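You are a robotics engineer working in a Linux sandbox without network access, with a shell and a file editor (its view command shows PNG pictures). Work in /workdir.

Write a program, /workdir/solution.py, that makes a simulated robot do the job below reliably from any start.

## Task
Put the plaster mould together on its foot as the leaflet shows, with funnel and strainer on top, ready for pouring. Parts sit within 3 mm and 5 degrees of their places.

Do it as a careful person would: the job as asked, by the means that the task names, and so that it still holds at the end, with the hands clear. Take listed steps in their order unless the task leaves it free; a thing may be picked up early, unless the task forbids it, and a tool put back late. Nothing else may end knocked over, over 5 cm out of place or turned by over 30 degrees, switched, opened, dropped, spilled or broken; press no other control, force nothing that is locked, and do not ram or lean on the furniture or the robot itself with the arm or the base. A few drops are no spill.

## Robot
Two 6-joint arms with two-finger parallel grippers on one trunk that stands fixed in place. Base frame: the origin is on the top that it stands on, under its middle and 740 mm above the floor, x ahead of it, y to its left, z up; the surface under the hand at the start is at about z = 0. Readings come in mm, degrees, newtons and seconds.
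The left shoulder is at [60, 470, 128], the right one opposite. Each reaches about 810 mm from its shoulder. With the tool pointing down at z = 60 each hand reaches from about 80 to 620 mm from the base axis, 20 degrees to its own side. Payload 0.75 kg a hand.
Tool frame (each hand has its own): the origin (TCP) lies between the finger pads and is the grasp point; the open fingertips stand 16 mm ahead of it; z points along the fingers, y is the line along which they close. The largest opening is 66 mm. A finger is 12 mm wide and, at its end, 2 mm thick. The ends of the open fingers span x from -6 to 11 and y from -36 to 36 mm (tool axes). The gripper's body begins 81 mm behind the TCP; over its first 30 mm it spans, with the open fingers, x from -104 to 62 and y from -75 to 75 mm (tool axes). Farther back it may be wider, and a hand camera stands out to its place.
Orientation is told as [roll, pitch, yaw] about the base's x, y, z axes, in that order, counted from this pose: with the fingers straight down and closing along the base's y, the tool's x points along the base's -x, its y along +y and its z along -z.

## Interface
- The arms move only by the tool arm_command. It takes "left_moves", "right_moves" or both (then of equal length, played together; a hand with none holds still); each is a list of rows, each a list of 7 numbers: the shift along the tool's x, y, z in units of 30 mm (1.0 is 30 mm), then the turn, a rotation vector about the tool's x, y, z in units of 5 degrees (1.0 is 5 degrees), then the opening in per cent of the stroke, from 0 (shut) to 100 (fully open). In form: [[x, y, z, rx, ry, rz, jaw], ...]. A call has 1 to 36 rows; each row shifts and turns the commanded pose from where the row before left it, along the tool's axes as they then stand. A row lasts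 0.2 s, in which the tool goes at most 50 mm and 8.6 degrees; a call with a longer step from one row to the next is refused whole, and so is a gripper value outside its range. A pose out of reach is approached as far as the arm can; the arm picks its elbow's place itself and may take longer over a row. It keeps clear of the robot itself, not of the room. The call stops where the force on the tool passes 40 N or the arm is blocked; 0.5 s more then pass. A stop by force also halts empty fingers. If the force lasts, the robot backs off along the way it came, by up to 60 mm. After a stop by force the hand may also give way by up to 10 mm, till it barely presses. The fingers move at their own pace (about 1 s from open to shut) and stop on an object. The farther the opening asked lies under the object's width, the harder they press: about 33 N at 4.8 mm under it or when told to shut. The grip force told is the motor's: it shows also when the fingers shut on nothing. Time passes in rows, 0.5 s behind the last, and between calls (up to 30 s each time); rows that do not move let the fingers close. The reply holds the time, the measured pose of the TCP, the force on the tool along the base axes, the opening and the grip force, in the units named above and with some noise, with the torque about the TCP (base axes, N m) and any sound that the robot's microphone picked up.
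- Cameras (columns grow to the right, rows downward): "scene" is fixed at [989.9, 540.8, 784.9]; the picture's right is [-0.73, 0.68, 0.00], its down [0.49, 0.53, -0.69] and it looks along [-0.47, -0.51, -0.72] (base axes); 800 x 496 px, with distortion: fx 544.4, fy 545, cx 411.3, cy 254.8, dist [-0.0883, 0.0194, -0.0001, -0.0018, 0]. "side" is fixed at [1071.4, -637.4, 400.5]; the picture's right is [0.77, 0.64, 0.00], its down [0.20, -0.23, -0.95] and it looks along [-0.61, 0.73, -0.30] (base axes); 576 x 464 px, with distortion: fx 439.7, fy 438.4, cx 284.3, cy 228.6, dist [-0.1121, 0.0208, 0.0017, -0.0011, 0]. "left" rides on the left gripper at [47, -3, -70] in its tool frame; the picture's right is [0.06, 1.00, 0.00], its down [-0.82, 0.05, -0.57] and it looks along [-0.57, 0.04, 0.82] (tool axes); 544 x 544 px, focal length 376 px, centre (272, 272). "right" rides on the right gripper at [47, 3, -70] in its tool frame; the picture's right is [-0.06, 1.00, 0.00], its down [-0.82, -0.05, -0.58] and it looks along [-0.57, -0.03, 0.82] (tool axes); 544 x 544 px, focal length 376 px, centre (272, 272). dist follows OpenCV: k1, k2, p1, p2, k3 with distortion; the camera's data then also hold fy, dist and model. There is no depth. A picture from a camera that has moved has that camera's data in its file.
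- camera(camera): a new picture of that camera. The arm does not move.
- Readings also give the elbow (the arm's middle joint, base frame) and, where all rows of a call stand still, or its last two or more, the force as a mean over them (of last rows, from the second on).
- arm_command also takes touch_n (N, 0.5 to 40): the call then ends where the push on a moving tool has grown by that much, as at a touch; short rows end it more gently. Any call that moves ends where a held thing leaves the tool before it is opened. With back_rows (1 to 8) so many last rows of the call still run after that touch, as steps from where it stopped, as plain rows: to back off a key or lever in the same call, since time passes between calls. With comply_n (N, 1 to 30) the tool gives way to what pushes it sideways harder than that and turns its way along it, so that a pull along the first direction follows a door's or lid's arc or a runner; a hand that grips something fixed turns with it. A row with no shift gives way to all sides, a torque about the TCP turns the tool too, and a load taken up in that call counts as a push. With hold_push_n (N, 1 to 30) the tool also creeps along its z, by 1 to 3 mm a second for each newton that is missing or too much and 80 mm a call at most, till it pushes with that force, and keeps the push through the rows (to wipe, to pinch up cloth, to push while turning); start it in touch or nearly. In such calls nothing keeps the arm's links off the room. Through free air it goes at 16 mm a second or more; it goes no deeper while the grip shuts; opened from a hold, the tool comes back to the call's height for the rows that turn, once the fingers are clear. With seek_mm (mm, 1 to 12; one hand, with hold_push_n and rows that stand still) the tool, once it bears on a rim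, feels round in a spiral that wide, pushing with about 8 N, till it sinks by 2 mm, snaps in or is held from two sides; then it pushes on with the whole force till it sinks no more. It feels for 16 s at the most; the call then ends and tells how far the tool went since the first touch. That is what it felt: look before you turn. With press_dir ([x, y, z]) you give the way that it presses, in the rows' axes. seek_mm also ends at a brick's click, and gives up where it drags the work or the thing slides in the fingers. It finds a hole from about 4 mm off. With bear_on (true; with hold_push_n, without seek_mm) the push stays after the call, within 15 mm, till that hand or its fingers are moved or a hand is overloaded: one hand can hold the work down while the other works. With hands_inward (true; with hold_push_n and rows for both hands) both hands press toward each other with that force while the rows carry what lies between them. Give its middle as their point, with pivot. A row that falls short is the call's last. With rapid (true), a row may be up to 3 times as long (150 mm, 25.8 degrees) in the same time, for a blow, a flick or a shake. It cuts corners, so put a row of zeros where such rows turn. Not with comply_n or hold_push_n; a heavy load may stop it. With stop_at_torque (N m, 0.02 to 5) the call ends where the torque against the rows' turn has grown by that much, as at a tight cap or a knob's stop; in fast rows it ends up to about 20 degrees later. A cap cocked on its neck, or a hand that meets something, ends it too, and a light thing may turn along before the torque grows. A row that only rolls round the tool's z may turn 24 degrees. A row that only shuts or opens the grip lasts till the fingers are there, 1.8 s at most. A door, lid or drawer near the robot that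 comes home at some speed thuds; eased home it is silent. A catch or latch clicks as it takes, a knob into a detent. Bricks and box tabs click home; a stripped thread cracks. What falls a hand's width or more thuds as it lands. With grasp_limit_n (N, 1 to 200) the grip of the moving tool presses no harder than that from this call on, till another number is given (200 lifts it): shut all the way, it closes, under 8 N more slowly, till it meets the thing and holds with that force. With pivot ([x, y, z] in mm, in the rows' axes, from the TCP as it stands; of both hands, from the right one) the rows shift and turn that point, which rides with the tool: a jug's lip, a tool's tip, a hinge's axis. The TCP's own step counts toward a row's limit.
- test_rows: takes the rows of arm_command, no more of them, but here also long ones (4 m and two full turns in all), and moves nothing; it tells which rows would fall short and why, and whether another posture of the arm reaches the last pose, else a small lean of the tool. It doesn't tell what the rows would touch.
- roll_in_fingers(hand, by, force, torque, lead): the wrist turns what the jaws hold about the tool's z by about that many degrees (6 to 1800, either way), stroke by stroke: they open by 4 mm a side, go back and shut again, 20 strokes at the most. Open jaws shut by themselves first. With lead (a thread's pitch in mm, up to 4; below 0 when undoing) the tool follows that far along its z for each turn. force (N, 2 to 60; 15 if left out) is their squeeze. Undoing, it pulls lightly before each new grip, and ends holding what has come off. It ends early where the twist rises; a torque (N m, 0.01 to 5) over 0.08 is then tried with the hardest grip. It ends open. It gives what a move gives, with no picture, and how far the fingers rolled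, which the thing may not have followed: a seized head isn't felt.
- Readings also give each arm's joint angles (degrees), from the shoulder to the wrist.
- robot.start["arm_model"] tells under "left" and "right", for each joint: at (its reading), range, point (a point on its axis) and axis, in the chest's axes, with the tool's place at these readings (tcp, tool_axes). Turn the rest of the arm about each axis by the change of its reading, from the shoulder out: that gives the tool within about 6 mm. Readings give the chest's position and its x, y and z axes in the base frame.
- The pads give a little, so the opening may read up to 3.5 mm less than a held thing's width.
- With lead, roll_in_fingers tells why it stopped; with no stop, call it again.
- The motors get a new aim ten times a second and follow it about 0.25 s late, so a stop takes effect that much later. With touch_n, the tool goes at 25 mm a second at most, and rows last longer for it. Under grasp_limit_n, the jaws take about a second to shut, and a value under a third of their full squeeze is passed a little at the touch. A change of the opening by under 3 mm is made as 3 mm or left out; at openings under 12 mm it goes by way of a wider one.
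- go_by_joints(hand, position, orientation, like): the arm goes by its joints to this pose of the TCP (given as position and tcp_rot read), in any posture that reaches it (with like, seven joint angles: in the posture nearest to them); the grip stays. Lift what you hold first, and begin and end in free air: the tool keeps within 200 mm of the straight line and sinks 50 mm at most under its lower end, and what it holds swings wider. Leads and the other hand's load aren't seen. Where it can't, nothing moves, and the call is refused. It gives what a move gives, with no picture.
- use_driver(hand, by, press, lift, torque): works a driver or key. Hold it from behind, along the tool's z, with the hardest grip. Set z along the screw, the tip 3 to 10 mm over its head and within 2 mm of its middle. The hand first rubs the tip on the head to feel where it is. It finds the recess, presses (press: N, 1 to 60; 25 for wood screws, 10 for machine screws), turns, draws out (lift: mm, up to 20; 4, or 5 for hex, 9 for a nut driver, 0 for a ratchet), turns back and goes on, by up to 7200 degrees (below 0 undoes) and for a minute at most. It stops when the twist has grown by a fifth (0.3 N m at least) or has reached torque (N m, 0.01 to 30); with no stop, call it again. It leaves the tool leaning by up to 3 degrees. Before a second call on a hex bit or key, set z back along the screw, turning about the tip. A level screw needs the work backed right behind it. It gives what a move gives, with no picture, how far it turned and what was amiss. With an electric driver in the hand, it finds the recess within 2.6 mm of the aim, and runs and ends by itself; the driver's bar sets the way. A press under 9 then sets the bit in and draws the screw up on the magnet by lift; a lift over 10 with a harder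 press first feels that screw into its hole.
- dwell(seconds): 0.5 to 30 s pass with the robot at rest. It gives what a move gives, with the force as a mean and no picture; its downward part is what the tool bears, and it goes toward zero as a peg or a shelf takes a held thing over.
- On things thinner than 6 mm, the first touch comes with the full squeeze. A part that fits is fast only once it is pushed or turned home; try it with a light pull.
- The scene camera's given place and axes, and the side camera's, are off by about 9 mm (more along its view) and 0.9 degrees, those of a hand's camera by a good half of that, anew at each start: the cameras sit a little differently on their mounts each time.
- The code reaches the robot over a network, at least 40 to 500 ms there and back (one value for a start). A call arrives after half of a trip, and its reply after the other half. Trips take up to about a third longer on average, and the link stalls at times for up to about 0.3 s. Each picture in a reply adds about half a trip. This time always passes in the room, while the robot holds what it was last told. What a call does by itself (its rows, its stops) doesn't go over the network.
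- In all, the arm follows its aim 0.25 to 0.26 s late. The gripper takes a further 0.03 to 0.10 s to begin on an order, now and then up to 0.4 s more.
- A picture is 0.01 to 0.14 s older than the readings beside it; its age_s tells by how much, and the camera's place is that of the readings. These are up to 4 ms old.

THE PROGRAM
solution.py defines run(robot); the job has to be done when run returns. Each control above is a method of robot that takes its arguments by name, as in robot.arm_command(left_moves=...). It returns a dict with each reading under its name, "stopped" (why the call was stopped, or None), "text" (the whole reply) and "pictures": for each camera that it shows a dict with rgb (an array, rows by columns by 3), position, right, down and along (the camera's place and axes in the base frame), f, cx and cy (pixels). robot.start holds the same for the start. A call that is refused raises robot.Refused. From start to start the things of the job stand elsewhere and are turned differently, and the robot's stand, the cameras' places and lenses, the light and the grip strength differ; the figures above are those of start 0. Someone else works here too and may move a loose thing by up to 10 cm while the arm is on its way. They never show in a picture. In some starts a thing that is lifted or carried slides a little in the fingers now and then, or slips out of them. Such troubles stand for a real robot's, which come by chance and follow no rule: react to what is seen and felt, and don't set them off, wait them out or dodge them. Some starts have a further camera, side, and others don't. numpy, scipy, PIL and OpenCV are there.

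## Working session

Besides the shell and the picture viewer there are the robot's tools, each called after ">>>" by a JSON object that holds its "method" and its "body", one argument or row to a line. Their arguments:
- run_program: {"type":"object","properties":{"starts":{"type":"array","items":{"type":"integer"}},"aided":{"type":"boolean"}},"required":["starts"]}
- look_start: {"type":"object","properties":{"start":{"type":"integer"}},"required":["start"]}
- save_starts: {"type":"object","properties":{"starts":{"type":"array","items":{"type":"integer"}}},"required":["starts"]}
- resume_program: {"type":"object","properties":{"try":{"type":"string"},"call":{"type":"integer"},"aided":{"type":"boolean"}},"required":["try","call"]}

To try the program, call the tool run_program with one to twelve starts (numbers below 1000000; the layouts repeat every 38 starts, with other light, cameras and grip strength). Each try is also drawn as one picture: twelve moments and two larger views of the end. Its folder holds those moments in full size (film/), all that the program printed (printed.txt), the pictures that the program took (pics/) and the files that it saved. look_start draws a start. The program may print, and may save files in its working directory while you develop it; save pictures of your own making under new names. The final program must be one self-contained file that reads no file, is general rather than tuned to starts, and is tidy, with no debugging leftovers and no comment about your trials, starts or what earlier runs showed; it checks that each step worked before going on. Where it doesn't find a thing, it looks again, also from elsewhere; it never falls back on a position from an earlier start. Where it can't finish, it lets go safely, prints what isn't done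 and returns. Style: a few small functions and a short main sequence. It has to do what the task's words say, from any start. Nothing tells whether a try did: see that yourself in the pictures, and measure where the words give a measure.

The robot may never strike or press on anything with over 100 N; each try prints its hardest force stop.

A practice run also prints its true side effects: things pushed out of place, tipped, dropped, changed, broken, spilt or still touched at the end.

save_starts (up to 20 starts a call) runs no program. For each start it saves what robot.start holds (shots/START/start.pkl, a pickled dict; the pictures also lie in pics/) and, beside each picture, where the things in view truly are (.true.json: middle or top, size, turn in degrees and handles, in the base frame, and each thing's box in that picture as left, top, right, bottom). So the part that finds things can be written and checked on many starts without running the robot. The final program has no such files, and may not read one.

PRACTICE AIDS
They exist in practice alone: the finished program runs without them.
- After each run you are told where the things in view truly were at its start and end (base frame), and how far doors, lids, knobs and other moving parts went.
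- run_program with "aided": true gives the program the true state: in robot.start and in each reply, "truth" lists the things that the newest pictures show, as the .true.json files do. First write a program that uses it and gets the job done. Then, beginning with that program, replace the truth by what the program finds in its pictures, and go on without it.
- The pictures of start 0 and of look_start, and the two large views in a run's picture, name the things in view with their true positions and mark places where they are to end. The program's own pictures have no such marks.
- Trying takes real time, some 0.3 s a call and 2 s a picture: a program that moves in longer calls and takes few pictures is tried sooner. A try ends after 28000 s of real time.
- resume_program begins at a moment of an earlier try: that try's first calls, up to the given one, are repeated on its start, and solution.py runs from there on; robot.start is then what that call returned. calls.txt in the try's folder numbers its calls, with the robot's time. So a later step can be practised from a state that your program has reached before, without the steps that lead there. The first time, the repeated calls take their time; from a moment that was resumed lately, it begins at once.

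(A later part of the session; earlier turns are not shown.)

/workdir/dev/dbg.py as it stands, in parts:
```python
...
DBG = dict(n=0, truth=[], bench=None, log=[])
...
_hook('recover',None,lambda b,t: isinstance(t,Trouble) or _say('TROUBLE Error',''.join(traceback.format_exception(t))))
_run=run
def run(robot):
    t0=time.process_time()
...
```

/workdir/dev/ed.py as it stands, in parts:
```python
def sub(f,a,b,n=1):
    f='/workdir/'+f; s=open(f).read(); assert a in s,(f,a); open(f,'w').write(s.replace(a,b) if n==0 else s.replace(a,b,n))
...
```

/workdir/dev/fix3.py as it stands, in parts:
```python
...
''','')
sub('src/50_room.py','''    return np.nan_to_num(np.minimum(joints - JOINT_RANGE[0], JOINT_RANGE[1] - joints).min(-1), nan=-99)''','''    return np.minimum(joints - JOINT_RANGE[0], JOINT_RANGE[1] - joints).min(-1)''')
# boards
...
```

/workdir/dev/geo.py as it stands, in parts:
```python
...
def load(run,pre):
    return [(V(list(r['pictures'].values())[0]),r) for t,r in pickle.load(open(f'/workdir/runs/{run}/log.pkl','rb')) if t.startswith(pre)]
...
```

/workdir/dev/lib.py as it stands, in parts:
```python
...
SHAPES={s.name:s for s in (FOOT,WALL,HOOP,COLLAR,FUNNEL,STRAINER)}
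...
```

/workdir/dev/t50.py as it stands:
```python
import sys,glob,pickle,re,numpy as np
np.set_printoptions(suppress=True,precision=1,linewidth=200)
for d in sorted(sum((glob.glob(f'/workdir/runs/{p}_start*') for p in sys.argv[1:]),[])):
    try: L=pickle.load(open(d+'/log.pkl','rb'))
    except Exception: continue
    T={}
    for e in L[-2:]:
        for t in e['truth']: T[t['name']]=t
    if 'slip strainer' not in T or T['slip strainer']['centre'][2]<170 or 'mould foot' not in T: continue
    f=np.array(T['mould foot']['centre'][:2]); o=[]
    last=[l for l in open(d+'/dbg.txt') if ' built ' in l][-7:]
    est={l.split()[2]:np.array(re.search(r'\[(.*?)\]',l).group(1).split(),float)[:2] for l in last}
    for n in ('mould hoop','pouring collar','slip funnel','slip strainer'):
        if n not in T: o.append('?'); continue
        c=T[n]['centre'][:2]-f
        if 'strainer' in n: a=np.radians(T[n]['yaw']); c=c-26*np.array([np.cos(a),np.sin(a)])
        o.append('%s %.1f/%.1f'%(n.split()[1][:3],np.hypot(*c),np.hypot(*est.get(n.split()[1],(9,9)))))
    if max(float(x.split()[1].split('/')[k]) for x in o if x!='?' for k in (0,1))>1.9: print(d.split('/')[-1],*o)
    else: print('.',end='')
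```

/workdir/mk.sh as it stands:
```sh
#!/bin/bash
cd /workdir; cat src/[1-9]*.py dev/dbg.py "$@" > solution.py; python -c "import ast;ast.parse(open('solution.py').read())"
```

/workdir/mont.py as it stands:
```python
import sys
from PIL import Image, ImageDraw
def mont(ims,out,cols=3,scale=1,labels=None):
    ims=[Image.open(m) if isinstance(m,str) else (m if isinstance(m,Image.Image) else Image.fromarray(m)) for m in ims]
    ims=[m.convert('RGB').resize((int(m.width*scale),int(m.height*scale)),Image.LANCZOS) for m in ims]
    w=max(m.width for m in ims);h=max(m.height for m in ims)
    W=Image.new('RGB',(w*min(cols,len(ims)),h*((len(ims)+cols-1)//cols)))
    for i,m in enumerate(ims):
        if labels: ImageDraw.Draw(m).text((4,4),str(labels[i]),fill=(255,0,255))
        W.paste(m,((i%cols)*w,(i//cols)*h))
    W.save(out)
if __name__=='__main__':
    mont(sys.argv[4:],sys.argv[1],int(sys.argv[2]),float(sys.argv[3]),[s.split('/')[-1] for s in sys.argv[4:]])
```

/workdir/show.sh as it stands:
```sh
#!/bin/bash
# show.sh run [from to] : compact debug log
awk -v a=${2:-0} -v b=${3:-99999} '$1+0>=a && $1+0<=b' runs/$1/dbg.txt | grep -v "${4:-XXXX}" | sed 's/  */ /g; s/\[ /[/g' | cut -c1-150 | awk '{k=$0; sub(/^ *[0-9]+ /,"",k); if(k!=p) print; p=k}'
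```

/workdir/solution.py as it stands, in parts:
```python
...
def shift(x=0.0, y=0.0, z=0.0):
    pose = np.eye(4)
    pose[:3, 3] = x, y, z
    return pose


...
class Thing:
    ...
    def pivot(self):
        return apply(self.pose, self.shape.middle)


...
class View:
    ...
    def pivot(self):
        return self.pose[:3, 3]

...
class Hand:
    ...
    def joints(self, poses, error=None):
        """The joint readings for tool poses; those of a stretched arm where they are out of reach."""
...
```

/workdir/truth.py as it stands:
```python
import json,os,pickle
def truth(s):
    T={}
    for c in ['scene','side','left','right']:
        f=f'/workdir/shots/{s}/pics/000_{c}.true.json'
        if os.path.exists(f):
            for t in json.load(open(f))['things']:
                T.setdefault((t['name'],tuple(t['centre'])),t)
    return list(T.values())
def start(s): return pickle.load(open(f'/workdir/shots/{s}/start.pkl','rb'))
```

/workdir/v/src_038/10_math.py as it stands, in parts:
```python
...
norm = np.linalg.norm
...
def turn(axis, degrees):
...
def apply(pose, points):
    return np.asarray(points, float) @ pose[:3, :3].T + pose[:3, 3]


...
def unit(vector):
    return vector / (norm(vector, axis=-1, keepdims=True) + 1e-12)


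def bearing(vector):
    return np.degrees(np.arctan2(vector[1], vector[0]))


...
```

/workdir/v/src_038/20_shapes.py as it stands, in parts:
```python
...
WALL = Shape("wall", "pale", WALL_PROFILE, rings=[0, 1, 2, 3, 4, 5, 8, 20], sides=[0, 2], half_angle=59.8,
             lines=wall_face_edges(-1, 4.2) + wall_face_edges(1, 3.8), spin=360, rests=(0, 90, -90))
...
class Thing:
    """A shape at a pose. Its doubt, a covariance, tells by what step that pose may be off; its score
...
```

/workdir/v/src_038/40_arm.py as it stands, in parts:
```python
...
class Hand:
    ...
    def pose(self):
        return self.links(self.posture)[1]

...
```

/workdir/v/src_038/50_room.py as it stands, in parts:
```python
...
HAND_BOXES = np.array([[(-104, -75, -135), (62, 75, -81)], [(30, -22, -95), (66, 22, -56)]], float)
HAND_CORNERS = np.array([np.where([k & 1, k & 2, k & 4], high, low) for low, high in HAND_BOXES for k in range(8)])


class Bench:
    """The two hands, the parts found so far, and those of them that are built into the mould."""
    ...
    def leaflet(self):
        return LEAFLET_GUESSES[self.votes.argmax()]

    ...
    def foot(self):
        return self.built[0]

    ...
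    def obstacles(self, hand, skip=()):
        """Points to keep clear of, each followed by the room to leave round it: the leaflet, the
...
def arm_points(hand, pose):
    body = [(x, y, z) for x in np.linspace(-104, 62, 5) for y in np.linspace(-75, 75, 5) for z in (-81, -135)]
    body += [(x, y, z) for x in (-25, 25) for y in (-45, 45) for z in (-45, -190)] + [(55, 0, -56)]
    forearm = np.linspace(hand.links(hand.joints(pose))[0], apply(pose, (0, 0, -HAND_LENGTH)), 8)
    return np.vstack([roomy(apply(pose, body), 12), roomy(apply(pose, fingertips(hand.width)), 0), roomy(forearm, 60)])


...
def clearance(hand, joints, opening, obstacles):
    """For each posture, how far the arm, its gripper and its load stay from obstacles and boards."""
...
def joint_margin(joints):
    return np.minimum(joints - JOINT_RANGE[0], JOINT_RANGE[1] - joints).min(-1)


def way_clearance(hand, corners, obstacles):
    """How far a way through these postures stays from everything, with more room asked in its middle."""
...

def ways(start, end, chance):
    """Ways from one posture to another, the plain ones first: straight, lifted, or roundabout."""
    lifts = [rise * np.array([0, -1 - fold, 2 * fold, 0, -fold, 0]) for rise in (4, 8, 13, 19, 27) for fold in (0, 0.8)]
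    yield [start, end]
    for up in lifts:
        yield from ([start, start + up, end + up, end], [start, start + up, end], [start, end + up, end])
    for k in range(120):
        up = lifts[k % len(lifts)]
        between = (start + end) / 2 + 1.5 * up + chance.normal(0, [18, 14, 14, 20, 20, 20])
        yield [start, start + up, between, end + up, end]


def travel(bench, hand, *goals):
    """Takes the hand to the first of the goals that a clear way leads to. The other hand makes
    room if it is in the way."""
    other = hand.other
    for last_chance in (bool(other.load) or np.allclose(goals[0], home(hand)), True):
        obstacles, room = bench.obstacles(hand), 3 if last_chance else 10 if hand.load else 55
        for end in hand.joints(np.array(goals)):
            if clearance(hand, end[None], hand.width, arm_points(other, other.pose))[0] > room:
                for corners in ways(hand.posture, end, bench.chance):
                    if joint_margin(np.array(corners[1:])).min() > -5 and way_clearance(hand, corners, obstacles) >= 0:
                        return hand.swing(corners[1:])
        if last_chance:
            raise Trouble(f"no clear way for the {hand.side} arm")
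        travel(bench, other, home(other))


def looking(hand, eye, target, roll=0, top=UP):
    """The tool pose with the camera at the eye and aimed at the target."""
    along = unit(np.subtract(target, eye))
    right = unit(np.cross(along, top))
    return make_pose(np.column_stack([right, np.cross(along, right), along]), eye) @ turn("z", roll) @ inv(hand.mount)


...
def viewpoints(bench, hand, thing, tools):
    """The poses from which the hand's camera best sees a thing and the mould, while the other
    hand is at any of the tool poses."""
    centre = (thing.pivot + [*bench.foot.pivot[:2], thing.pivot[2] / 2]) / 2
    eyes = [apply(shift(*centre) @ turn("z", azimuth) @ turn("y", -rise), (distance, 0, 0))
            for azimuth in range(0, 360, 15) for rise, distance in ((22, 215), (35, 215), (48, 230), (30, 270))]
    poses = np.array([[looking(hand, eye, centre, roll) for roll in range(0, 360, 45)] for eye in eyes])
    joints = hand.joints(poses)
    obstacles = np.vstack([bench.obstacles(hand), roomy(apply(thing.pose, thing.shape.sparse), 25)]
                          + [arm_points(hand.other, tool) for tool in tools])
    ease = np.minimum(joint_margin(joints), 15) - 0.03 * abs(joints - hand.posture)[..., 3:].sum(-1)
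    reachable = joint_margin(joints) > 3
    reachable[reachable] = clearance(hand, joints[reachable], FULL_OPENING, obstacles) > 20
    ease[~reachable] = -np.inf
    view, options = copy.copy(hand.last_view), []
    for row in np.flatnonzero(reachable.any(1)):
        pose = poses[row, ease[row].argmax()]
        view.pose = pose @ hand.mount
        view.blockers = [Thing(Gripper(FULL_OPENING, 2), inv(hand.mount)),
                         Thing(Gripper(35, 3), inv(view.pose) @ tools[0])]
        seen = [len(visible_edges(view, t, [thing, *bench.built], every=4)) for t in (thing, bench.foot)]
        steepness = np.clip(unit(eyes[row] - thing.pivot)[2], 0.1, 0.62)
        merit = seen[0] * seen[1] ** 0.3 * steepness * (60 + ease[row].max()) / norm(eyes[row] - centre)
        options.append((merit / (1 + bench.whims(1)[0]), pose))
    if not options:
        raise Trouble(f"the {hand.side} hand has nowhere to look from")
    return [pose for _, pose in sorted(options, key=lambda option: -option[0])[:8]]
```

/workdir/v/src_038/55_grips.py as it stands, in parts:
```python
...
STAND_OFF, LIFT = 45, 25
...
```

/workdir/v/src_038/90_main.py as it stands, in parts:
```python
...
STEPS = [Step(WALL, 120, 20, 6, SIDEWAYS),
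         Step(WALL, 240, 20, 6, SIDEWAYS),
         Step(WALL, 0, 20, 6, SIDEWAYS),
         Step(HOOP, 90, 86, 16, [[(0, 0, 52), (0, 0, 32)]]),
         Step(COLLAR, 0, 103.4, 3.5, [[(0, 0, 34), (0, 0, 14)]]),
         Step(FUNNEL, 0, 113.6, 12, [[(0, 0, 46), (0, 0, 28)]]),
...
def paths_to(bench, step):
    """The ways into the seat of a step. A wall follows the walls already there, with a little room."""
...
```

View /workdir/runs/039_start421/film.png

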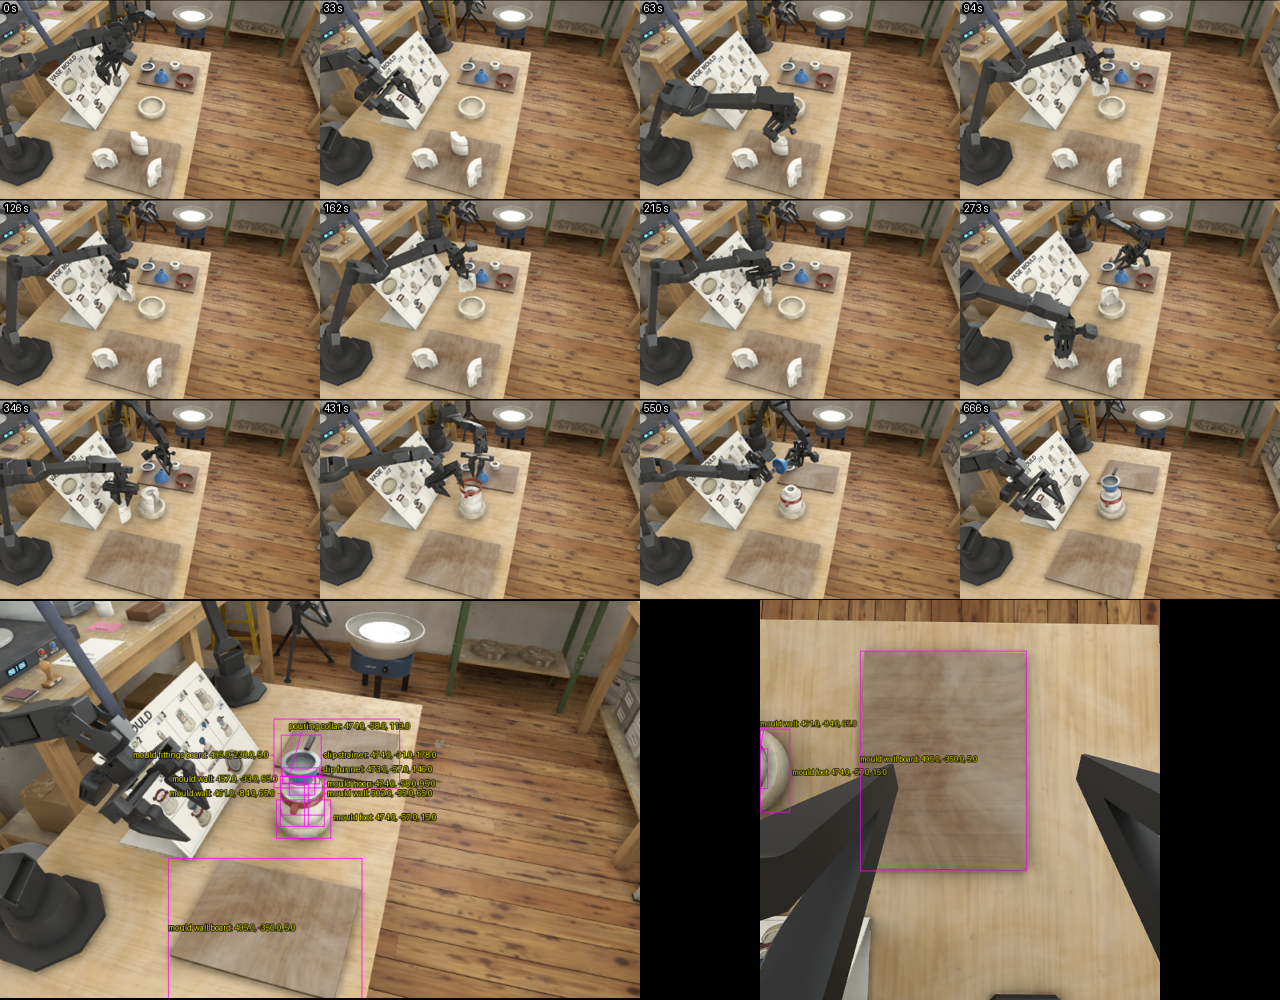

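```bash
cd /workdir && python - <<'EOF'
import sys; sys.path.insert(0,'dev')
from ed import *
between('src/50_room.py','def ways(start, end, chance):','def travel(','''def plain_ways(start, end):
    """Ways from one posture to another: straight, then lifted more and more."""
    yield [start, end]
    for up in LIFTS:
        yield from ([start, start + up, end + up, end], [start, start + up, end], [start, end + up, end])


def ways(bench, hand, end):
    """Ways to a posture, the plain ones before the roundabout ones. A load that is far out is first
    drawn in from the table's edge."""
    start, out = hand.posture, hand.load.pivot[0] - bench.foot.pivot[0] if hand.load else 0
    if out > 90:
        yield from ([start, *way] for way in plain_ways(hand.joints(shift(20 - out, 0, 10) @ hand.pose), end))
    yield from plain_ways(start, end)
    for up in 12 * LIFTS:
        between = (start + end) / 2 + 1.5 * up + bench.chance.normal(0, [18, 14, 14, 20, 20, 20])
        yield [start, start + up, between, end + up, end]


''')
sub('src/50_room.py','ways(hand.posture, end, bench.chance)','ways(bench, hand, end)',1)
sub('src/50_room.py','''for k in range(8)])

''','''for k in range(8)])
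LIFTS = [rise * np.array([0, -1 - fold, 2 * fold, 0, -fold, 0]) for rise in (4, 8, 13, 19, 27) for fold in (0, 0.8)]

''',1)
s=open('dev/dbg.py').read()
s=s.replace("_run=run\n",'''_travel=travel
def travel(b,h,*goals):
    try: return _travel(b,h,*goals)
    except Trouble as t:
        if 'no clear' in str(t) and h.side in str(t):
            pickle.dump(dict(side=h.side,goals=goals,votes=b.votes,hands=[dict(reading={k:v for k,v in x.reading.items() if k not in('pictures','truth')},error=x.error,mount=x.mount,grasp=x.grasp) for x in b.hands],
              things=[(t.shape.name,t.pose,t in b.built,[t is x.load for x in b.hands]) for t in b.things]),open('blocked%03d.pkl'%DBG['calls'],'wb'))
        raise
_run=run
''')
open('dev/dbg.py','w').write(s)
EOF
sed -n '/^def plain_ways/,/^def looking/p' src/50_room.py; ./mk.sh; python -c "import ast;ast.parse(open('solution.py').read())"
```

```text
def plain_ways(start, end):
    """Ways from one posture to another: straight, then lifted more and more."""
    yield [start, end]
    for up in LIFTS:
        yield from ([start, start + up, end + up, end], [start, start + up, end], [start, end + up, end])


def ways(bench, hand, end):
    """Ways to a posture, the plain ones before the roundabout ones. A load that is far out is first
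    drawn in from the table's edge."""
    start, out = hand.posture, hand.load.pivot[0] - bench.foot.pivot[0] if hand.load else 0
    if out > 90:
        yield from ([start, *way] for way in plain_ways(hand.joints(shift(20 - out, 0, 10) @ hand.pose), end))
    yield from plain_ways(start, end)
    for up in 12 * LIFTS:
        between = (start + end) / 2 + 1.5 * up + bench.chance.normal(0, [18, 14, 14, 20, 20, 20])
        yield [start, start + up, between, end + up, end]


def travel(bench, hand, *goals):
    """Takes the hand to the first of the goals that a clear way leads to. The other hand makes
    room if it is in the way."""
    other = hand.other
    for last_chance in (bool(other.load) or np.allclose(goals[0], home(hand)), True):
        obstacles, room = bench.obstacles(hand), 3 if last_chance else 10 if hand.load else 55
        for end in hand.joints(np.array(goals)):
            if clearance(hand, end[None], hand.width, arm_points(other, other.pose))[0] > room:
                for corners in ways(bench, hand, end):
                    if joint_margin(np.array(corners[1:])).min() > -5 and way_clearance(hand, corners, obstacles) >= 0:
                        return hand.swing(corners[1:])
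        if last_chance:
            raise Trouble(f"no clear way for the {hand.side} arm")
        travel(bench, other, home(other))


def looking(hand, eye, target, roll=0, top=UP):
```

>>> {"method": "run_program", "body": {
  "starts": [417,421,423,422],
  "aided": true
}}

```text
start 417: the program ran to its end; ended at 587 s after 274 calls; force stops 0; side effects: none; picture: runs/040_start417/film.png
truly, at the start (base frame, mm): mould foot middle [470.0, -60.0, 15.0], turned 90.0 degrees; mould wall middle [594.0, -441.0, 55.0], turned 128.0 degrees; mould wall middle [497.0, -299.0, 55.0], turned -170.0 degrees; mould wall middle [394.0, -397.0, 55.0], turned 50.0 degrees; mould hoop middle [590.0, 195.0, 19.0], turned 100.0 degrees; pouring collar middle [510.0, 300.0, 25.0], turned 90.0 degrees; slip funnel middle [460.0, 175.0, 42.0], turned 180.0 degrees; slip strainer middle [373.0, 313.0, 21.0], turned 69.0 degrees; mould leaflet middle [169.0, -54.0, 133.0], turned 90.0 degrees; mould fittings board middle [495.0, 230.0, 5.0], turned 90.0 degrees; mould wall board middle [495.0, -350.0, 5.0], turned 90.0 degrees
truly, at the end (base frame, mm): mould foot middle [470.0, -60.0, 15.0], turned 90.0 degrees; mould wall middle [499.0, -58.0, 65.0], turned -59.0 degrees; mould wall middle [455.0, -36.0, 65.0], turned 61.0 degrees; mould wall middle [457.0, -85.0, 65.0], turned 180.0 degrees; mould hoop middle [471.0, -60.0, 95.0], turned -90.0 degrees; pouring collar middle [470.0, -60.0, 119.0], turned 92.0 degrees; slip funnel middle [471.0, -59.0, 146.0], turned 30.0 degrees; slip strainer middle [470.0, -35.0, 178.0], turned 90.0 degrees; mould wall board middle [495.0, -350.0, 5.0], turned 90.0 degrees; mould fittings board middle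 [495.0, 230.0, 5.0], turned 90.0 degrees
Trouble: the hoop is not where it was
The mould is ready for pouring.

start 421: the program ran to its end; ended at 601 s after 286 calls; force stops 0; side effects: none; picture: runs/040_start421/film.png
truly, at the start (base frame, mm): mould foot middle [473.0, -58.0, 15.0], turned 90.0 degrees; mould wall middle [591.0, -402.0, 55.0], turned 105.0 degrees; mould wall middle [497.0, -299.0, 55.0], turned -170.0 degrees; mould wall middle [394.0, -397.0, 55.0], turned 50.0 degrees; mould hoop middle [590.0, 195.0, 19.0], turned 100.0 degrees; pouring collar middle [510.0, 300.0, 25.0], turned 90.0 degrees; slip funnel middle [460.0, 175.0, 42.0], turned 180.0 degrees; slip strainer middle [352.0, 280.0, 21.0], turned 93.0 degrees; mould leaflet middle [171.0, -40.0, 133.0], turned 90.0 degrees; mould fittings board middle [495.0, 230.0, 5.0], turned 90.0 degrees; mould wall board middle [495.0, -350.0, 5.0], turned 90.0 degrees
truly, at the end (base frame, mm): mould foot middle [474.0, -58.0, 15.0], turned 90.0 degrees; mould wall middle [502.0, -56.0, 65.0], turned -61.0 degrees; mould wall middle [458.0, -33.0, 65.0], turned 60.0 degrees; mould wall middle [461.0, -83.0, 65.0], turned 179.0 degrees; mould hoop middle [474.0, -58.0, 95.0], turned 90.0 degrees; pouring collar middle [474.0, -58.0, 119.0], turned 106.0 degrees; slip funnel middle [474.0, -57.0, 146.0], turned 30.0 degrees; slip strainer middle [474.0, -31.0, 178.0], turned 89.0 degrees; mould wall board middle [495.0, -350.0, 5.0], turned 90.0 degrees; mould fittings board middle [495.0, 230.0, 5.0], turned 90.0 degrees
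Trouble: no clear way for the left arm
Trouble: the left hand has nowhere to look from
Trouble: the left hand has nowhere to look from
Trouble: the left hand has nowhere to look from
The mould is ready for pouring.

start 423: the program ran to its end; ended at 565 s after 245 calls; force stops 0; side effects: none; picture: runs/040_start423/film.png
truly, at the start (base frame, mm): mould foot middle [470.0, -10.0, 15.0], turned 90.0 degrees; mould wall middle [564.0, -402.0, 55.0], turned -56.0 degrees; mould wall middle [497.0, -249.0, 55.0], turned -170.0 degrees; mould wall middle [394.0, -347.0, 55.0], turned 50.0 degrees; mould hoop middle [590.0, 245.0, 19.0], turned 100.0 degrees; pouring collar middle [510.0, 350.0, 25.0], turned 90.0 degrees; slip funnel middle [460.0, 225.0, 42.0], turned 180.0 degrees; slip strainer middle [290.0, 334.0, 12.0], turned 123.0 degrees; mould leaflet middle [163.0, 16.0, 133.0], turned 89.0 degrees; mould wall board middle [495.0, -300.0, 5.0], turned 90.0 degrees; mould fittings board middle [495.0, 280.0, 5.0], turned 90.0 degrees
truly, at the end (base frame, mm): mould foot middle [470.0, -10.0, 15.0], turned 90.0 degrees; mould wall middle [499.0, -8.0, 65.0], turned -60.0 degrees; mould wall middle [454.0, 15.0, 65.0], turned 60.0 degrees; mould wall middle [457.0, -35.0, 65.0], turned 180.0 degrees; mould hoop middle [471.0, -10.0, 95.0], turned 89.0 degrees; pouring collar middle [470.0, -10.0, 119.0], turned 90.0 degrees; slip funnel middle [471.0, -9.0, 146.0], turned 1.0 degrees; slip strainer middle [470.0, 14.0, 178.0], turned 90.0 degrees; mould wall board middle [495.0, -300.0, 5.0], turned 90.0 degrees; mould fittings board middle [495.0, 280.0, 5.0], turned 90.0 degrees
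The mould is ready for pouring.

start 422: the program ran to its end; ended at 739 s after 314 calls; force stops 0; side effects: none; picture: runs/040_start422/film.png
truly, at the start (base frame, mm): mould foot middle [470.0, -10.0, 15.0], turned 90.0 degrees; mould wall middle [591.0, -352.0, 55.0], turned 105.0 degrees; mould wall middle [497.0, -249.0, 55.0], turned -170.0 degrees; mould wall middle [394.0, -347.0, 55.0], turned 50.0 degrees; mould hoop middle [613.0, 382.0, 19.0], turned 90.0 degrees; pouring collar middle [510.0, 350.0, 25.0], turned 90.0 degrees; slip funnel middle [460.0, 225.0, 42.0], turned -180.0 degrees; slip strainer middle [353.0, 412.0, 18.0], turned 64.0 degrees; mould leaflet middle [161.0, 12.0, 133.0], turned 91.0 degrees; mould fittings board middle [495.0, 280.0, 5.0], turned 90.0 degrees; mould wall board middle [495.0, -300.0, 5.0], turned 90.0 degrees
truly, at the end (base frame, mm): mould foot middle [470.0, -10.0, 15.0], turned 90.0 degrees; mould wall middle [500.0, -9.0, 65.0], turned -61.0 degrees; mould wall middle [455.0, 15.0, 65.0], turned 60.0 degrees; mould wall middle [458.0, -35.0, 65.0], turned 179.0 degrees; mould hoop middle [471.0, -10.0, 95.0], turned 89.0 degrees; pouring collar middle [471.0, -10.0, 119.0], turned 89.0 degrees; slip funnel middle [472.0, -9.0, 146.0], turned 16.0 degrees; slip strainer middle [471.0, 16.0, 178.0], turned 90.0 degrees; mould wall board middle [495.0, -300.0, 5.0], turned 90.0 degrees; mould fittings board middle [495.0, 280.0, 5.0], turned 90.0 degrees
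Trouble: the wall cannot be brought over its seat
Trouble: the strainer does not lie as it seemed
Trouble: the strainer does not lie as it seemed
The mould is ready for pouring.
```

```bash
cd /workdir; ls runs/040_start421/blocked*; ./show.sh 040_start421 0 200 "sight\|jaw" | head -40; sed -n 1,62p src/35_find.py
```

```text
runs/040_start421/blocked024.pkl
 22 survey 1 right [-0.3 -0.1 -0.1 1.7 0.1 1. 1.6 -1.4 -0. ] ['foot', 'funnel', 'hoop']
 22 locate 2 right [-0.3 -0.1 -0.1 1.8 0.1 1.1 1.9 -2.1 -0. ] [0.71]
 38 survey 3 left [-0.1 0.1 0.1 0.2 0.2 0.5 0.4 -1.5 0.1] ['foot']
 45 survey 4 left [-0.1 -0. 0.3 0.3 0.3 0.5 0.5 -2.1 -0.6] ['foot', 'funnel', 'strainer', 'collar', 'hoop']
 51 survey 5 right [-0.3 -0.4 0.3 1.9 -0.1 1.2 2. -2.3 -1.2] ['foot', 'funnel', 'strainer', 'collar', 'hoop', 'wall', 'wall', 'wall']
 51 foot [471.2 -61.3 0. ] yaw 0.0 tilt 0.0 0.70 est-true [0. 0. -0.1] yaw 0.0 truetilt 0
 51 funnel [456.9 172.3 73.5] yaw -180.0 tilt 180.0 0.83 est-true [-1.3 0.6 -0.6] yaw 0.0 truetilt 180
 51 strainer [351.4 253. 7.9] yaw 92.1 tilt 1.1 0.85 est-true [0. 2.2 -2.7] yaw -0.9 truetilt 0
 51 collar [508.9 296.3 8.8] yaw 0.0 tilt 0.0 0.87 est-true [0.7 -0.4 -1. ] yaw 0.0 truetilt 0
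 51 hoop [587. 190.3 8.9] yaw 99.3 tilt 0.3 0.88 est-true [-1.2 -1.5 -1.2] yaw -0.7 truetilt 0
 51 wall [403.1 -424.6 8.9] yaw 110.3 tilt 0.1 0.83 est-true [-0.4 1.4 -1.2] yaw 0.3 truetilt 0
 51 wall [502.1 -273.1 8.5] yaw -109.7 tilt 0.0 0.85 est-true [-1. 2.2 -1.6] yaw 0.3 truetilt 0
 51 wall [616.3 -408. 8.2] yaw 165.4 tilt 0.1 0.90 est-true [-0.6 2.7 -1.9] yaw 0.4 truetilt 0
 51 PLAN wall seat right cost 0.36 grip az -4 lean 18 goal [471. -60.9 20. ] yaw 120.0 tilt 0.0 call 13
 68 PLAN wall seat right cost 0.00 grip az -4 lean 18 goal [471. -60.9 20. ] yaw 120.0 tilt 0.0 call 22
 78 TROUBLE no clear way for the left arm call 24
 85 PLAN wall seat right cost 0.00 grip az -4 lean 18 goal [471. -60.9 20. ] yaw 120.0 tilt 0.0 call 28
 87 TROUBLE the left hand has nowhere to look from call 29
 93 PLAN wall seat right cost 0.00 grip az -4 lean 18 goal [471. -60.9 20. ] yaw 120.0 tilt 0.0 call 33
 95 TROUBLE the left hand has nowhere to look from call 34
 101 PLAN wall seat right cost 0.00 grip az -4 lean 18 goal [471. -60.9 20. ] yaw 120.0 tilt 0.0 call 38
 102 TROUBLE the left hand has nowhere to look from call 39
 108 PLAN wall table right cost 2.49 grip az -4 lean 18 goal [374.8 -114.4 0. ] yaw -120.0 tilt 0.0 call 43
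 128 PLAN wall seat right cost 0.62 grip az -11 lean 18 goal [471. -60.9 20. ] yaw 120.0 tilt 0.0 call 52
 138 PLAN wall seat right cost 0.00 grip az -11 lean 18 goal [471. -60.9 20. ] yaw 120.0 tilt 0.0 call 61
 162 locate 19 left [-0.2 -0. 0.2 0.4 0.6 -0.1 1.7 -4.4 -0.4] [0.83]
 162 at [-55. 20.9 46.3] yaw 118.8 tilt 0.7 w 31.3 trim [-0.1 -0. -0.1 0.1 0.5 -0.2]
 167 at [-10.1 9.6 38.1] yaw 120.0 tilt 0.3 w 31.3 trim [-0.1 -0.4 0. 0. 0.2 -0.1]
 170 at [0. 0.6 36.7] yaw 119.7 tilt 0.1 w 31.3 trim [-0.1 -0.6 0.1 -0. 0.1 -0. ]
 173 at [-0.1 1.7 20.9] yaw 120.7 tilt 0.8 w 31.3 trim [-0.1 -0.6 0.1 -0. 0.1 -0. ]
 178 built wall [-0. 0.5 20. ] yaw 119.7 tilt 0.1 0.86 504 est-true [-0.4 -0.9 -0.1] yaw -0.3 truetilt 0 
 178 PLAN wall seat right cost 0.42 grip az -1 lean 12 goal [471. -61.6 20. ] yaw -120.3 tilt 0.0 call 80
 192 PLAN wall seat right cost 0.18 grip az -1 lean 12 goal [471. -61.6 20. ] yaw -120.3 tilt 0.0 call 89
# ---------------------------------------------------------------- finding parts on the table

WORK_AREA = np.array([[200, -660], [720, 660]])
BOARD_TOP = 10
LEAFLET_HALF_WIDTH, LEAFLET_HEIGHT, LEAFLET_LEAN = 210, 265, 0.51
LEAFLET_GUESSES = np.array([shift(x, y) @ turn("z", yaw) for x in range(220, 321, 4) for y in range(-180, 181, 6)
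                            for yaw in (-3, 0, 3)])
TIPS = [turn("y", angle) for angle in (0, -40, -20, 20, 40)] + [turn("x", angle) for angle in (-20, 20)]


def loose(shape, reach=12, leaning=False):
    """How far a resting part may lie off a guess. Flat parts may always lean on the edge of a board."""
    lean = 10 if leaning or shape in (HOOP, STRAINER) else 3
    return doubt(reach, reach, reach, lean, lean, 8)


def grown(mask, pixels):
    return cv2.dilate(mask.astype(np.uint8), cv2.getStructuringElement(cv2.MORPH_ELLIPSE, (2 * pixels + 1,) * 2)) > 0


def closed(mask, pixels):
    return ~grown(~grown(mask, pixels), pixels)


def on_card(y, z):
    """Points of the leaflet, which leans back from its lower edge, in its own frame."""
    return np.stack(np.broadcast_arrays(-LEAFLET_LEAN * np.asarray(z), y, z), -1).reshape(-1, 3)


def leaflet_votes(view):
    """For each guess at the leaflet's pose, how well its outline parts pale card from wood."""
    signs, votes = np.pad(view.masks["pale"] * 1.0 - view.wood, 1), 0
    for side in (-1, 1):
        edge, half = on_card(np.linspace(-200, 200, 30), 0), LEAFLET_HALF_WIDTH - 6 * side
        outline = np.vstack([edge - (6 * side, 0, 0), on_card([[-half], [half]], np.linspace(15, 120, 12))])
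        points = outline @ LEAFLET_GUESSES[:, :3, :3].transpose(0, 2, 1) + LEAFLET_GUESSES[:, None, :3, 3]
        columns, rows = np.clip(view.project(points) + 1.5, 0, view.size + 1).astype(int).T
        votes += side * signs[rows, columns].sum(0)
    return votes


def enlarged(view, coarse):
    return cv2.resize(coarse.astype(np.uint8), view.size, interpolation=cv2.INTER_NEAREST) > 0


def mark_colours(view):
    """Marks the pixels that are clear of the fingers, those of them that are paler, bluer or redder
    than the wood, and the wood."""
    view.grid = np.stack(np.meshgrid(*(np.arange(4, size, 8) for size in view.size)), -1)
    ground = view.ground(view.grid, 20)
    covered = grown(hidden(ground.reshape(-1, 3), view.pivot, grippers_in(view)).reshape(ground.shape[:2]), 1)
    view.free = enlarged(view, ~covered)
    view.in_area = enlarged(view, ((ground[..., :2] > WORK_AREA[0]) & (ground[..., :2] < WORK_AREA[1])).all(-1))
    log = np.log(cv2.GaussianBlur(view.smooth, (0, 0), 1) + 5)
    sample = view.free & view.in_area & enlarged(view, ground[..., 0] > 300)
    blue, red = (tint - np.median(tint[sample]) for tint in (log[..., 2] - log[..., 0], log[..., 0] - log[..., 1]))
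    masks = {"pale": (blue > 0.135) & (blue < 0.62), "blue": blue > 0.62, "red": red > 0.27}
    view.masks = {colour: mask & view.free for colour, mask in masks.items()}
    view.wood = view.free & ~grown(masks["pale"] | masks["blue"] | masks["red"], 2)
    view.purple = cv2.GaussianBlur(log @ (0.4, -1, 0.53), (0, 0), 2)
```

```bash
cd /workdir && ./show.sh 040_start422 0 9999 | grep -B14 -A6 "TROUBLE" | cut -c1-135 | head -90
```

```text
 56 hoop [614.6 369.9 8.6] yaw 88.4 tilt 8.5 0.75 est-true [-0.5 -0.1 -1.6] yaw -1.6 truetilt 9
 56 collar [511.3 341.5 9.7] yaw 0.0 tilt 0.0 0.82 est-true [-1.3 2.2 -0.1] yaw 0.0 truetilt 0
 56 PLAN wall seat right cost 1.88 grip az 3 lean 24 goal [472.3 -20.3 20. ] yaw 120.0 tilt 0.0 call 15
 74 sight 7 wall 0.74 moved [0.8 3.4 4. -0.7 1. 0.8] est-true [0.1 5.9 3.1] yaw 0.3 truetilt 0
 76 sight 8 wall 0.83 moved [-0. 0.4 -0.1 0.3 -0. 0.1] est-true [0.1 6.3 3. ] yaw 0.4 truetilt 0
 78 sight 9 wall 0.85 moved [0.3 0.9 -0.4 0.6 -0.1 -0. ] est-true [0.4 7.2 2.6] yaw 0.3 truetilt 0
 80 jaw right 0 -> 32.1
 82 sight 10 wall 0.88 moved [0.7 -1. -0.6 -0.1 -0.2 -1.4] est-true [0.9 7.1 2.4] yaw 0.3 truetilt 0
 82 PLAN wall seat right cost 0.31 grip az 3 lean 24 goal [472.3 -20.3 20. ] yaw 120.0 tilt 0.0 call 25
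 116 locate 11 left [-0.9 -0.1 0.6 4. 1. 0.1 5.2 -16.1 0. ] [0.76]
 116 sight 12 wall 0.76 moved [-0.3 -2. -5.9 0.8 -4.1 -0.6] est-true [-0.6 -0.3 1.2] yaw -0.6 truetilt 6
 116 at [-51.7 22.7 46.3] yaw 119.4 tilt 4.7 w 31.6 trim [0.1 0.1 -0.6 -0.1 0.4 0.1]
 121 sight 13 wall 0.80 moved [0.9 -1.1 2.6 1.1 -2. -0.2] est-true [-1. -0.6 -0.8] yaw -0.2 truetilt 2
 121 at [-7.9 10.7 44.5] yaw 119.8 tilt 2.2 w 31.6 trim [0. 0. -0.2 -0.2 -0. 0. ]
 121 TROUBLE the wall cannot be brought over its seat call 36
 124 jaw left 66 -> 65.9
 126 jaw right 0 -> 31.6
 128 sight 14 wall 0.75 moved [2.7 5.5 2.8 -0.5 0.1 -0.6] est-true [1.2 3.6 1.8] yaw -0.9 truetilt 3
 128 PLAN wall table right cost 2.34 grip az 3 lean 24 goal [367.7 -51.4 0. ] yaw -105.0 tilt 0.0 call 40
 142 sight 15 wall 0.84 moved [-0.8 3.2 -0.4 1.8 0.9 -0.6] est-true [1.4 4.3 2.3] yaw 0.3 truetilt 3
 152 jaw right 45 -> 45.1
--
 593 at [-1. 1.5 142.7] yaw 14.9 tilt 0.5 w 4.1 trim [0.1 0.6 -0.8 -0.4 0.5 0.1]
 595 sight 87 funnel 0.67 moved [0. 0. -0.5 0.1 -0. 0. ] est-true [-1. -0.7 -0.3] yaw 0.0 truetilt 0
 595 at [0. 0.5 141.8] yaw 15.0 tilt 0.4 w 4.1 trim [0.1 0.7 -0.9 -0.4 0.7 0. ]
 599 sight 88 funnel 0.69 moved [-0.3 -1.6 -0.4 0.2 -0. 0. ] est-true [-1. -2.2 -1.2] yaw 0.0 truetilt 0
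 599 at [1.1 -1.1 112.9] yaw 14.9 tilt 0.3 w 4.1 trim [0.1 0.7 -0.9 -0.4 0.7 0. ]
 602 jaw right 18 -> 18.1
 605 built wall [0.4 0.8 20. ] yaw 120.2 tilt 0.1 0.80 193 est-true [-0.2 -0.7 -0.2] yaw 0.2 truetilt 0 
 605 built wall [0.6 -0.8 19.9] yaw -120.7 tilt 0.0 0.79 103 est-true [-0.3 -0.8 -0.2] yaw 0.3 truetilt 0 
 605 built wall [1.1 -0.9 20. ] yaw -0.1 tilt 0.1 0.78 180 est-true [-0.8 -0.2 -0.1] yaw 0.9 truetilt 0 
 605 built hoop [1.3 0.9 86.3] yaw 89.5 tilt 0.1 0.67 320 est-true [0.3 0.9 0.2] yaw 0.5 truetilt 0 
 605 built collar [1. 0.2 103.4] yaw -0.0 tilt 0.0 0.59 136 est-true [-0. 0.2 -0.5] yaw 0.0 truetilt 0 
 605 built funnel [1.4 0.4 113.6] yaw 15.0 tilt 0.1 0.78 451 est-true [-0.7 -0.6 -0.5] yaw 0.0 truetilt 0 
 605 PLAN strainer seat left cost 1.44 grip az 0 lean 36 goal [472.5 -20.7 167. ] yaw 90.0 tilt 0.0 call 249
 612 sight 91 strainer 0.75 moved [-5.8 -7.9 -2.3 -19.3 -4.2 1.9] est-true [-5.3 -1.4 -2. ] yaw -1.1 truetilt 16
 612 TROUBLE the strainer does not lie as it seemed call 251
 614 jaw left 66 -> 65.6
 617 jaw right 18 -> 18.1
 619 jaw right 32 -> 32.1
 622 PLAN strainer seat left cost 2.42 grip az 0 lean 27 goal [472.5 -20.7 167. ] yaw 90.0 tilt 0.0 call 255
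 628 sight 92 strainer 0.82 moved [-0.2 -0.3 0.3 -1.8 0.2 0.7] est-true [-5.4 -1.7 -1.7] yaw -0.5 truetilt 16
 630 sight 93 strainer 0.83 moved [0.1 -0. -0.1 -0.4 -0.3 0. ] est-true [-5.4 -1.8 -1.8] yaw -0.6 truetilt 16
 630 TROUBLE the strainer does not lie as it seemed call 260
 633 jaw left 66 -> 65.6
 635 jaw right 66 -> 65.9
 635 PLAN strainer table left cost 3.79 grip az 0 lean 9 goal [386.3 76.4 0. ] yaw 105.0 tilt 0.0 call 262
 639 sight 94 strainer 0.74 moved [0.2 0.8 0.4 0.8 -1.5 -0.2] est-true [-5.2 -1. -1.4] yaw -1.1 truetilt 16
 641 sight 95 strainer 0.72 moved [0.3 0.1 -0.1 -0.2 0.3 -0.1] est-true [-4.9 -1. -1.5] yaw -1.2 truetilt 16
 644 sight 96 strainer 0.68 moved [-0.3 -0.1 0.5 -0. 0.4 -0. ] est-true [-5.2 -1.1 -1. ] yaw -1.1 truetilt 16
```

```bash
cd /workdir/dev && cat > t62.py <<'EOF'
from lib import *
def blocked(f):
    D=pickle.load(open(f,'rb'))
    class Rb: pass
    rb=Rb(); rb.start=start(int(f.split('start')[1].split('/')[0])%38); b=Bench(rb); b.votes=D['votes']
    b.things=[Thing(SHAPES[t[0]],t[1]) for t in D['things']]; b.built=[t for t,x in zip(b.things,D['things']) if x[2]]
    for k,(h,x) in enumerate(zip(b.hands,D['hands'])):
        h.reading=x['reading']; h.error,h.mount,h.grasp=x['error'],x['mount'],x['grasp']
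        for t,y in zip(b.things,D['things']):
            if y[3][k]: h.load=t
    return b,b.hands[D['side']=='right'],D['goals']
if __name__=='__main__':
    b,h,goals=blocked(sys.argv[1])
    print('leaflet',b.leaflet[:3,3],bearing(b.leaflet[:,0]),len(goals),'goals')
    for x in b.hands: print(x.side,x.posture,x.pose[:3,3],x.pose[:3,2])
    ob=b.obstacles(h); ap=arm_points(h.other,h.other.pose)
    for g in goals:
        e=h.joints(g); w=[way_clearance(h,c,ob) for c in ways(b,h,e)]
        print((g@h.mount)[:3,3].round(),e.round(),'vs arm %.0f'%clearance(h,e[None],h.width,ap)[0],'all %.0f'%clearance(h,e[None],h.width,ob)[0],'best way %.0f'%max(w))
    # how many viewpoints are reachable at all
    thing=Thing(WALL,b.foot.pose@shift(z=20)@turn('z',120)@shift(0.8,0,18))
    centre=(thing.pivot+[*b.foot.pivot[:2],thing.pivot[2]/2])/2
    eyes=[apply(shift(*centre)@turn('z',az)@turn('y',-rise),(d,0,0)) for az in range(0,360,15) for rise,d in ((22,215),(35,215),(48,230),(30,270))]
    poses=np.array([[looking(h,eye,centre,roll) for roll in range(0,360,45)] for eye in eyes]); J=h.joints(poses)
    ok=joint_margin(J)>3; print('reachable rows',ok.any(1).sum())
    for row in np.flatnonzero(ok.any(1)):
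        c=[clearance(h,J[row][ok[row]],66,o).max() for o in (b.obstacles(None,[h.other.load]),ap)]
        print(row//4*15,row%4,np.round(eyes[row]),ok[row].sum(),np.round(c))
EOF
python t62.py ../runs/040_start421/blocked024.pkl
```

```text
leaflet [268. -36.   0.] 0.0 1 goals
left [-47.23  -5.71  85.88  28.92  72.08 133.84] [408.57 227.18 328.28] [ 0.64 -0.01 -0.77]
right [ 56.49  35.42  57.12 -10.24  71.76  26.94] [405.77  -9.31 135.53] [ 0.27  0.15 -0.95]
[403. 178. 197.] [-24.  30.  85. -68.  80.   7.] vs arm 21 all 21 best way -6
reachable rows 44
45 0 [605.  93. 143.] 1 [13. 35.]
45 1 [588.  76. 186.] 1 [25. 18.]
60 0 [563. 125. 143.] 3 [42. 35.]
60 1 [552. 104. 186.] 3 [70. 20.]
60 2 [541.  85. 233.] 2 [98.  7.]
60 3 [581. 154. 197.] 3 [76. 30.]
75 0 [515. 144. 143.] 5 [38. 26.]
75 1 [509. 122. 186.] 4 [58. 26.]
75 2 [503. 101. 233.] 3 [104.  19.]
75 3 [524. 178. 197.] 5 [71. 33.]
90 0 [464. 151. 143.] 8 [33. 36.]
90 1 [464. 128. 186.] 5 [71. 26.]
90 2 [464. 106. 233.] 5 [90. -5.]
90 3 [464. 186. 197.] 8 [75. 34.]
105 0 [412. 144. 143.] 6 [35. 33.]
105 1 [418. 122. 186.] 7 [72. 15.]
105 2 [424. 101. 233.] 5 [ 80. -12.]
105 3 [403. 178. 197.] 7 [73. 33.]
120 0 [364. 125. 143.] 7 [55. 22.]
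120 1 [376. 104. 186.] 7 [73.  6.]
120 2 [387.  85. 233.] 8 [ 95. -12.]
120 3 [347. 154. 197.] 8 [74. 24.]
135 0 [323.  93. 143.] 7 [59. 12.]
135 1 [339.  76. 186.] 7 [83.  0.]
135 2 [355.  61. 233.] 8 [104. -16.]
135 3 [298. 117. 197.] 7 [69. 11.]
150 0 [291.  52. 143.] 6 [22. -9.]
150 1 [311.  40. 186.] 7 [ 67. -10.]
150 2 [330.  29. 233.] 5 [ 84. -24.]
150 3 [261.  69. 197.] 7 [43.  9.]
165 0 [271.   3. 143.] 8 [ 18. -13.]
165 1 [293.  -3. 186.] 5 [ 42. -11.]
165 2 [315.  -8. 233.] 5 [ 59. -27.]
165 3 [238.  12. 197.] 8 [21.  6.]
180 0 [264. -48. 143.] 5 [ -1. -26.]
180 1 [287. -48. 186.] 4 [26.  2.]
180 2 [310. -48. 233.] 4 [ 52. -27.]
180 3 [230. -48. 197.] 5 [ 9. 10.]
195 0 [ 271. -100.  143.] 3 [-13. -21.]
195 1 [293. -94. 186.] 3 [ 17. -22.]
195 2 [315. -88. 233.] 2 [ 36. -32.]
195 3 [ 238. -109.  197.] 3 [-8.  8.]
210 0 [ 291. -148.  143.] 1 [-40. -10.]
210 1 [ 311. -136.  186.] 1 [-40. -25.]
```

```bash
cd /workdir && python - <<'EOF'
import sys; sys.path.insert(0,'dev')
from ed import *
sub('src/50_room.py','''for azimuth in range(0, 360, 15) for rise, distance in ((22, 215), (35, 215), (48, 230), (30, 270))]''',
'''for azimuth in range(0, 360, 15)
            for rise, distance in ((22, 215), (35, 215), (48, 230), (30, 270), (32, 330))]''',1)
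sub('src/50_room.py','''        steepness = np.clip(unit(eyes[row] - thing.pivot)[2], 0.1, 0.62)
        merit = seen[0] * seen[1] ** 0.3 * steepness * (60 + ease[row].max()) / norm(eyes[row] - centre)
''','''        steepness, distance = np.clip(unit(eyes[row] - thing.pivot)[2], 0.1, 0.62), norm(eyes[row] - centre)
        merit = seen[0] * seen[1] ** 0.3 * steepness * (60 + ease[row].max()) / (distance if distance < 300 else 800)
''',1)
sub('src/50_room.py','''    hand is at any of the tool poses."""''','''    hand is at any of the tool poses. The far ones come last."""''',1)
EOF
./show.sh 040_start423 0 9999 | tail -24 | cut -c1-140; cd dev; cat > t63.py <<'EOF'
from t62 import *
b,h,goals=blocked('../runs/040_start421/blocked024.pkl'); R=h.other
step=STEPS[0]; paths=paths_to(b,step); path=min(paths,key=lambda p:norm(p[0]-R.load.pose)); seat=path[-1]
tools=[pose@R.grasp for pose in (path[-2],path[0],seat)]+[seat@R.grasp@shift(z=-STAND_OFF)]
G=viewpoints(b,h,Thing(WALL,path[-2]),tools); ob=b.obstacles(h)
for g in G:
    e=h.joints(g); print((g@h.mount)[:3,3].round(),'way',any(way_clearance(h,c,ob)>=0 for c in ways(b,h,e)))
EOF
python t63.py; python t50.py 040 036 032 031
```

```text
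 496 sight 82 strainer 0.85 moved [0. 0.2 -0.2 0. -0. 0.1] est-true [0.4 -0.4 -0.6] yaw 0.4 truetilt 0
 499 sight 83 strainer 0.79 moved [0.6 1.2 0.7 0.2 -0.1 -0.1] est-true [1. 0.8 0.1] yaw 0.3 truetilt 0
 502 jaw left 0 -> 12.1
 504 sight 84 strainer 0.75 moved [2.8 1. 0.6 -0.3 0.9 0.4] est-true [2.8 3.4 1. ] yaw 0.0 truetilt 1
 504 PLAN strainer seat left cost 0.05 grip az -0 lean 36 goal [465.6 -21.5 167. ] yaw 90.0 tilt 0.0 call 224
 526 locate 85 right [0.2 -0.1 0.4 -1.6 0.5 -5.8 -2.9 -9.2 0.9] [0.66, 0.11, 0.7, 0.79, 0.37, 0.45, 0.61]
 526 sight 86 strainer 0.80 moved [-0.1 -6.2 -1.4 1.3 -0.4 -0.3] est-true [-0.5 -2.4 0.4] yaw -0.4 truetilt 1
 526 both [0.68, 0.8, 0.74, 0.85, 0.75, 0.7, 0.67, 0.78] 384 est-true [-0.3 -1.7 0.1] yaw -0.3 truetilt 1
 526 at [-0.4 -3.5 201.1] yaw 89.7 tilt 1.4 w 12.1 trim [-0. -0.2 -0.1 0. 0.2 -0.2]
 529 sight 88 strainer 0.80 moved [-0.6 0.6 0.3 -0. 0.1 -0. ] est-true [-0.1 -0.5 0.2] yaw 0.2 truetilt 1
 529 both [0.68, 0.89, 0.77, 0.84, 0.77, 0.67, 0.68, 0.78] 384 est-true [0.1 -0.5 0.4] yaw 0.3 truetilt 1
 529 at [-0.8 0.5 185.1] yaw 90.3 tilt 0.2 w 12.1 trim [-0. -0.1 -0.3 0. 0.3 -0.1]
 533 sight 90 strainer 0.83 moved [0.1 0.1 -0.6 -0.1 0. -0.1] est-true [-0.5 -0.9 0.1] yaw -0.1 truetilt 1
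 533 both [0.68, 0.9, 0.77, 0.87, 0.76, 0.67, 0.52, 0.79] 371 est-true [-0.5 -0.7 0.1] yaw 0.0 truetilt 1
 533 at [-0.5 -0.8 167.1] yaw 90.0 tilt 0.9 w 12.1 trim [-0. -0.1 -0.3 0. 0.3 -0.1]
 537 jaw left 26 -> 25.9
 539 built wall [-0.1 0.6 20. ] yaw 119.9 tilt 0.0 0.88 152 est-true [0.4 -0.8 -0.1] yaw -0.1 truetilt 0 
 539 built wall [-0.2 0.3 20.1] yaw -120.2 tilt 0.0 0.81 197 est-true [0.1 0.2 -0.1] yaw -0.2 truetilt 0 
 539 built wall [0.4 0.2 20. ] yaw -0.0 tilt 0.0 0.84 249 est-true [-0.4 -0.1 -0.1] yaw -0.0 truetilt 0 
 539 built hoop [0.7 -0.1 85.9] yaw 89.9 tilt 0.0 0.76 455 est-true [-0.3 -0.1 -0.2] yaw 0.9 truetilt 0 
 539 built collar [0.3 -0. 103.6] yaw -0.0 tilt 0.0 0.69 203 est-true [0.3 0. -0.3] yaw 0.0 truetilt 0 
 539 built funnel [0.8 -0. 113.6] yaw -0.0 tilt 0.0 0.57 137 est-true [-0.2 -1.1 -0.5] yaw 0.0 truetilt 0 
 539 built strainer [-0.2 -1.8 167. ] yaw 89.9 tilt 0.2 0.84 562 est-true [-0.2 0.2 -0.5] yaw -0.1 truetilt 0 
 565 END cpu 55 views 93
[403. 178. 197.] way False
[266. 150. 237.] way True
[324. 194. 237.] way True
[603. 194. 237.] way True
[463. 232. 237.] way True
[391. 222. 237.] way True
[536. 222. 237.] way True
031_start200 hoo 0.0/0.5 col 1.0/0.9 fun 2.0/1.6 str 1.1/0.4
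..031_start203 hoo 2.0/1.4 col 2.8/1.3 fun 3.6/2.1 str 1.0/0.5
......031_start210 hoo 1.0/0.5 col 1.0/0.6 fun 2.0/1.3 str 1.1/0.7
....032_start218 hoo 1.0/1.0 col 1.0/0.3 fun 2.2/1.3 str 1.4/0.9
..036_start19 hoo 1.4/0.7 col 1.4/0.4 fun 2.2/1.2 str 1.8/0.7
.....040_start422 hoo 1.0/1.0 col 1.0/0.5 fun 2.2/0.9 str 1.0/0.2
040_start423 hoo 1.0/0.7 col 0.0/0.3 fun 1.4/0.8 str 2.0/1.8
```

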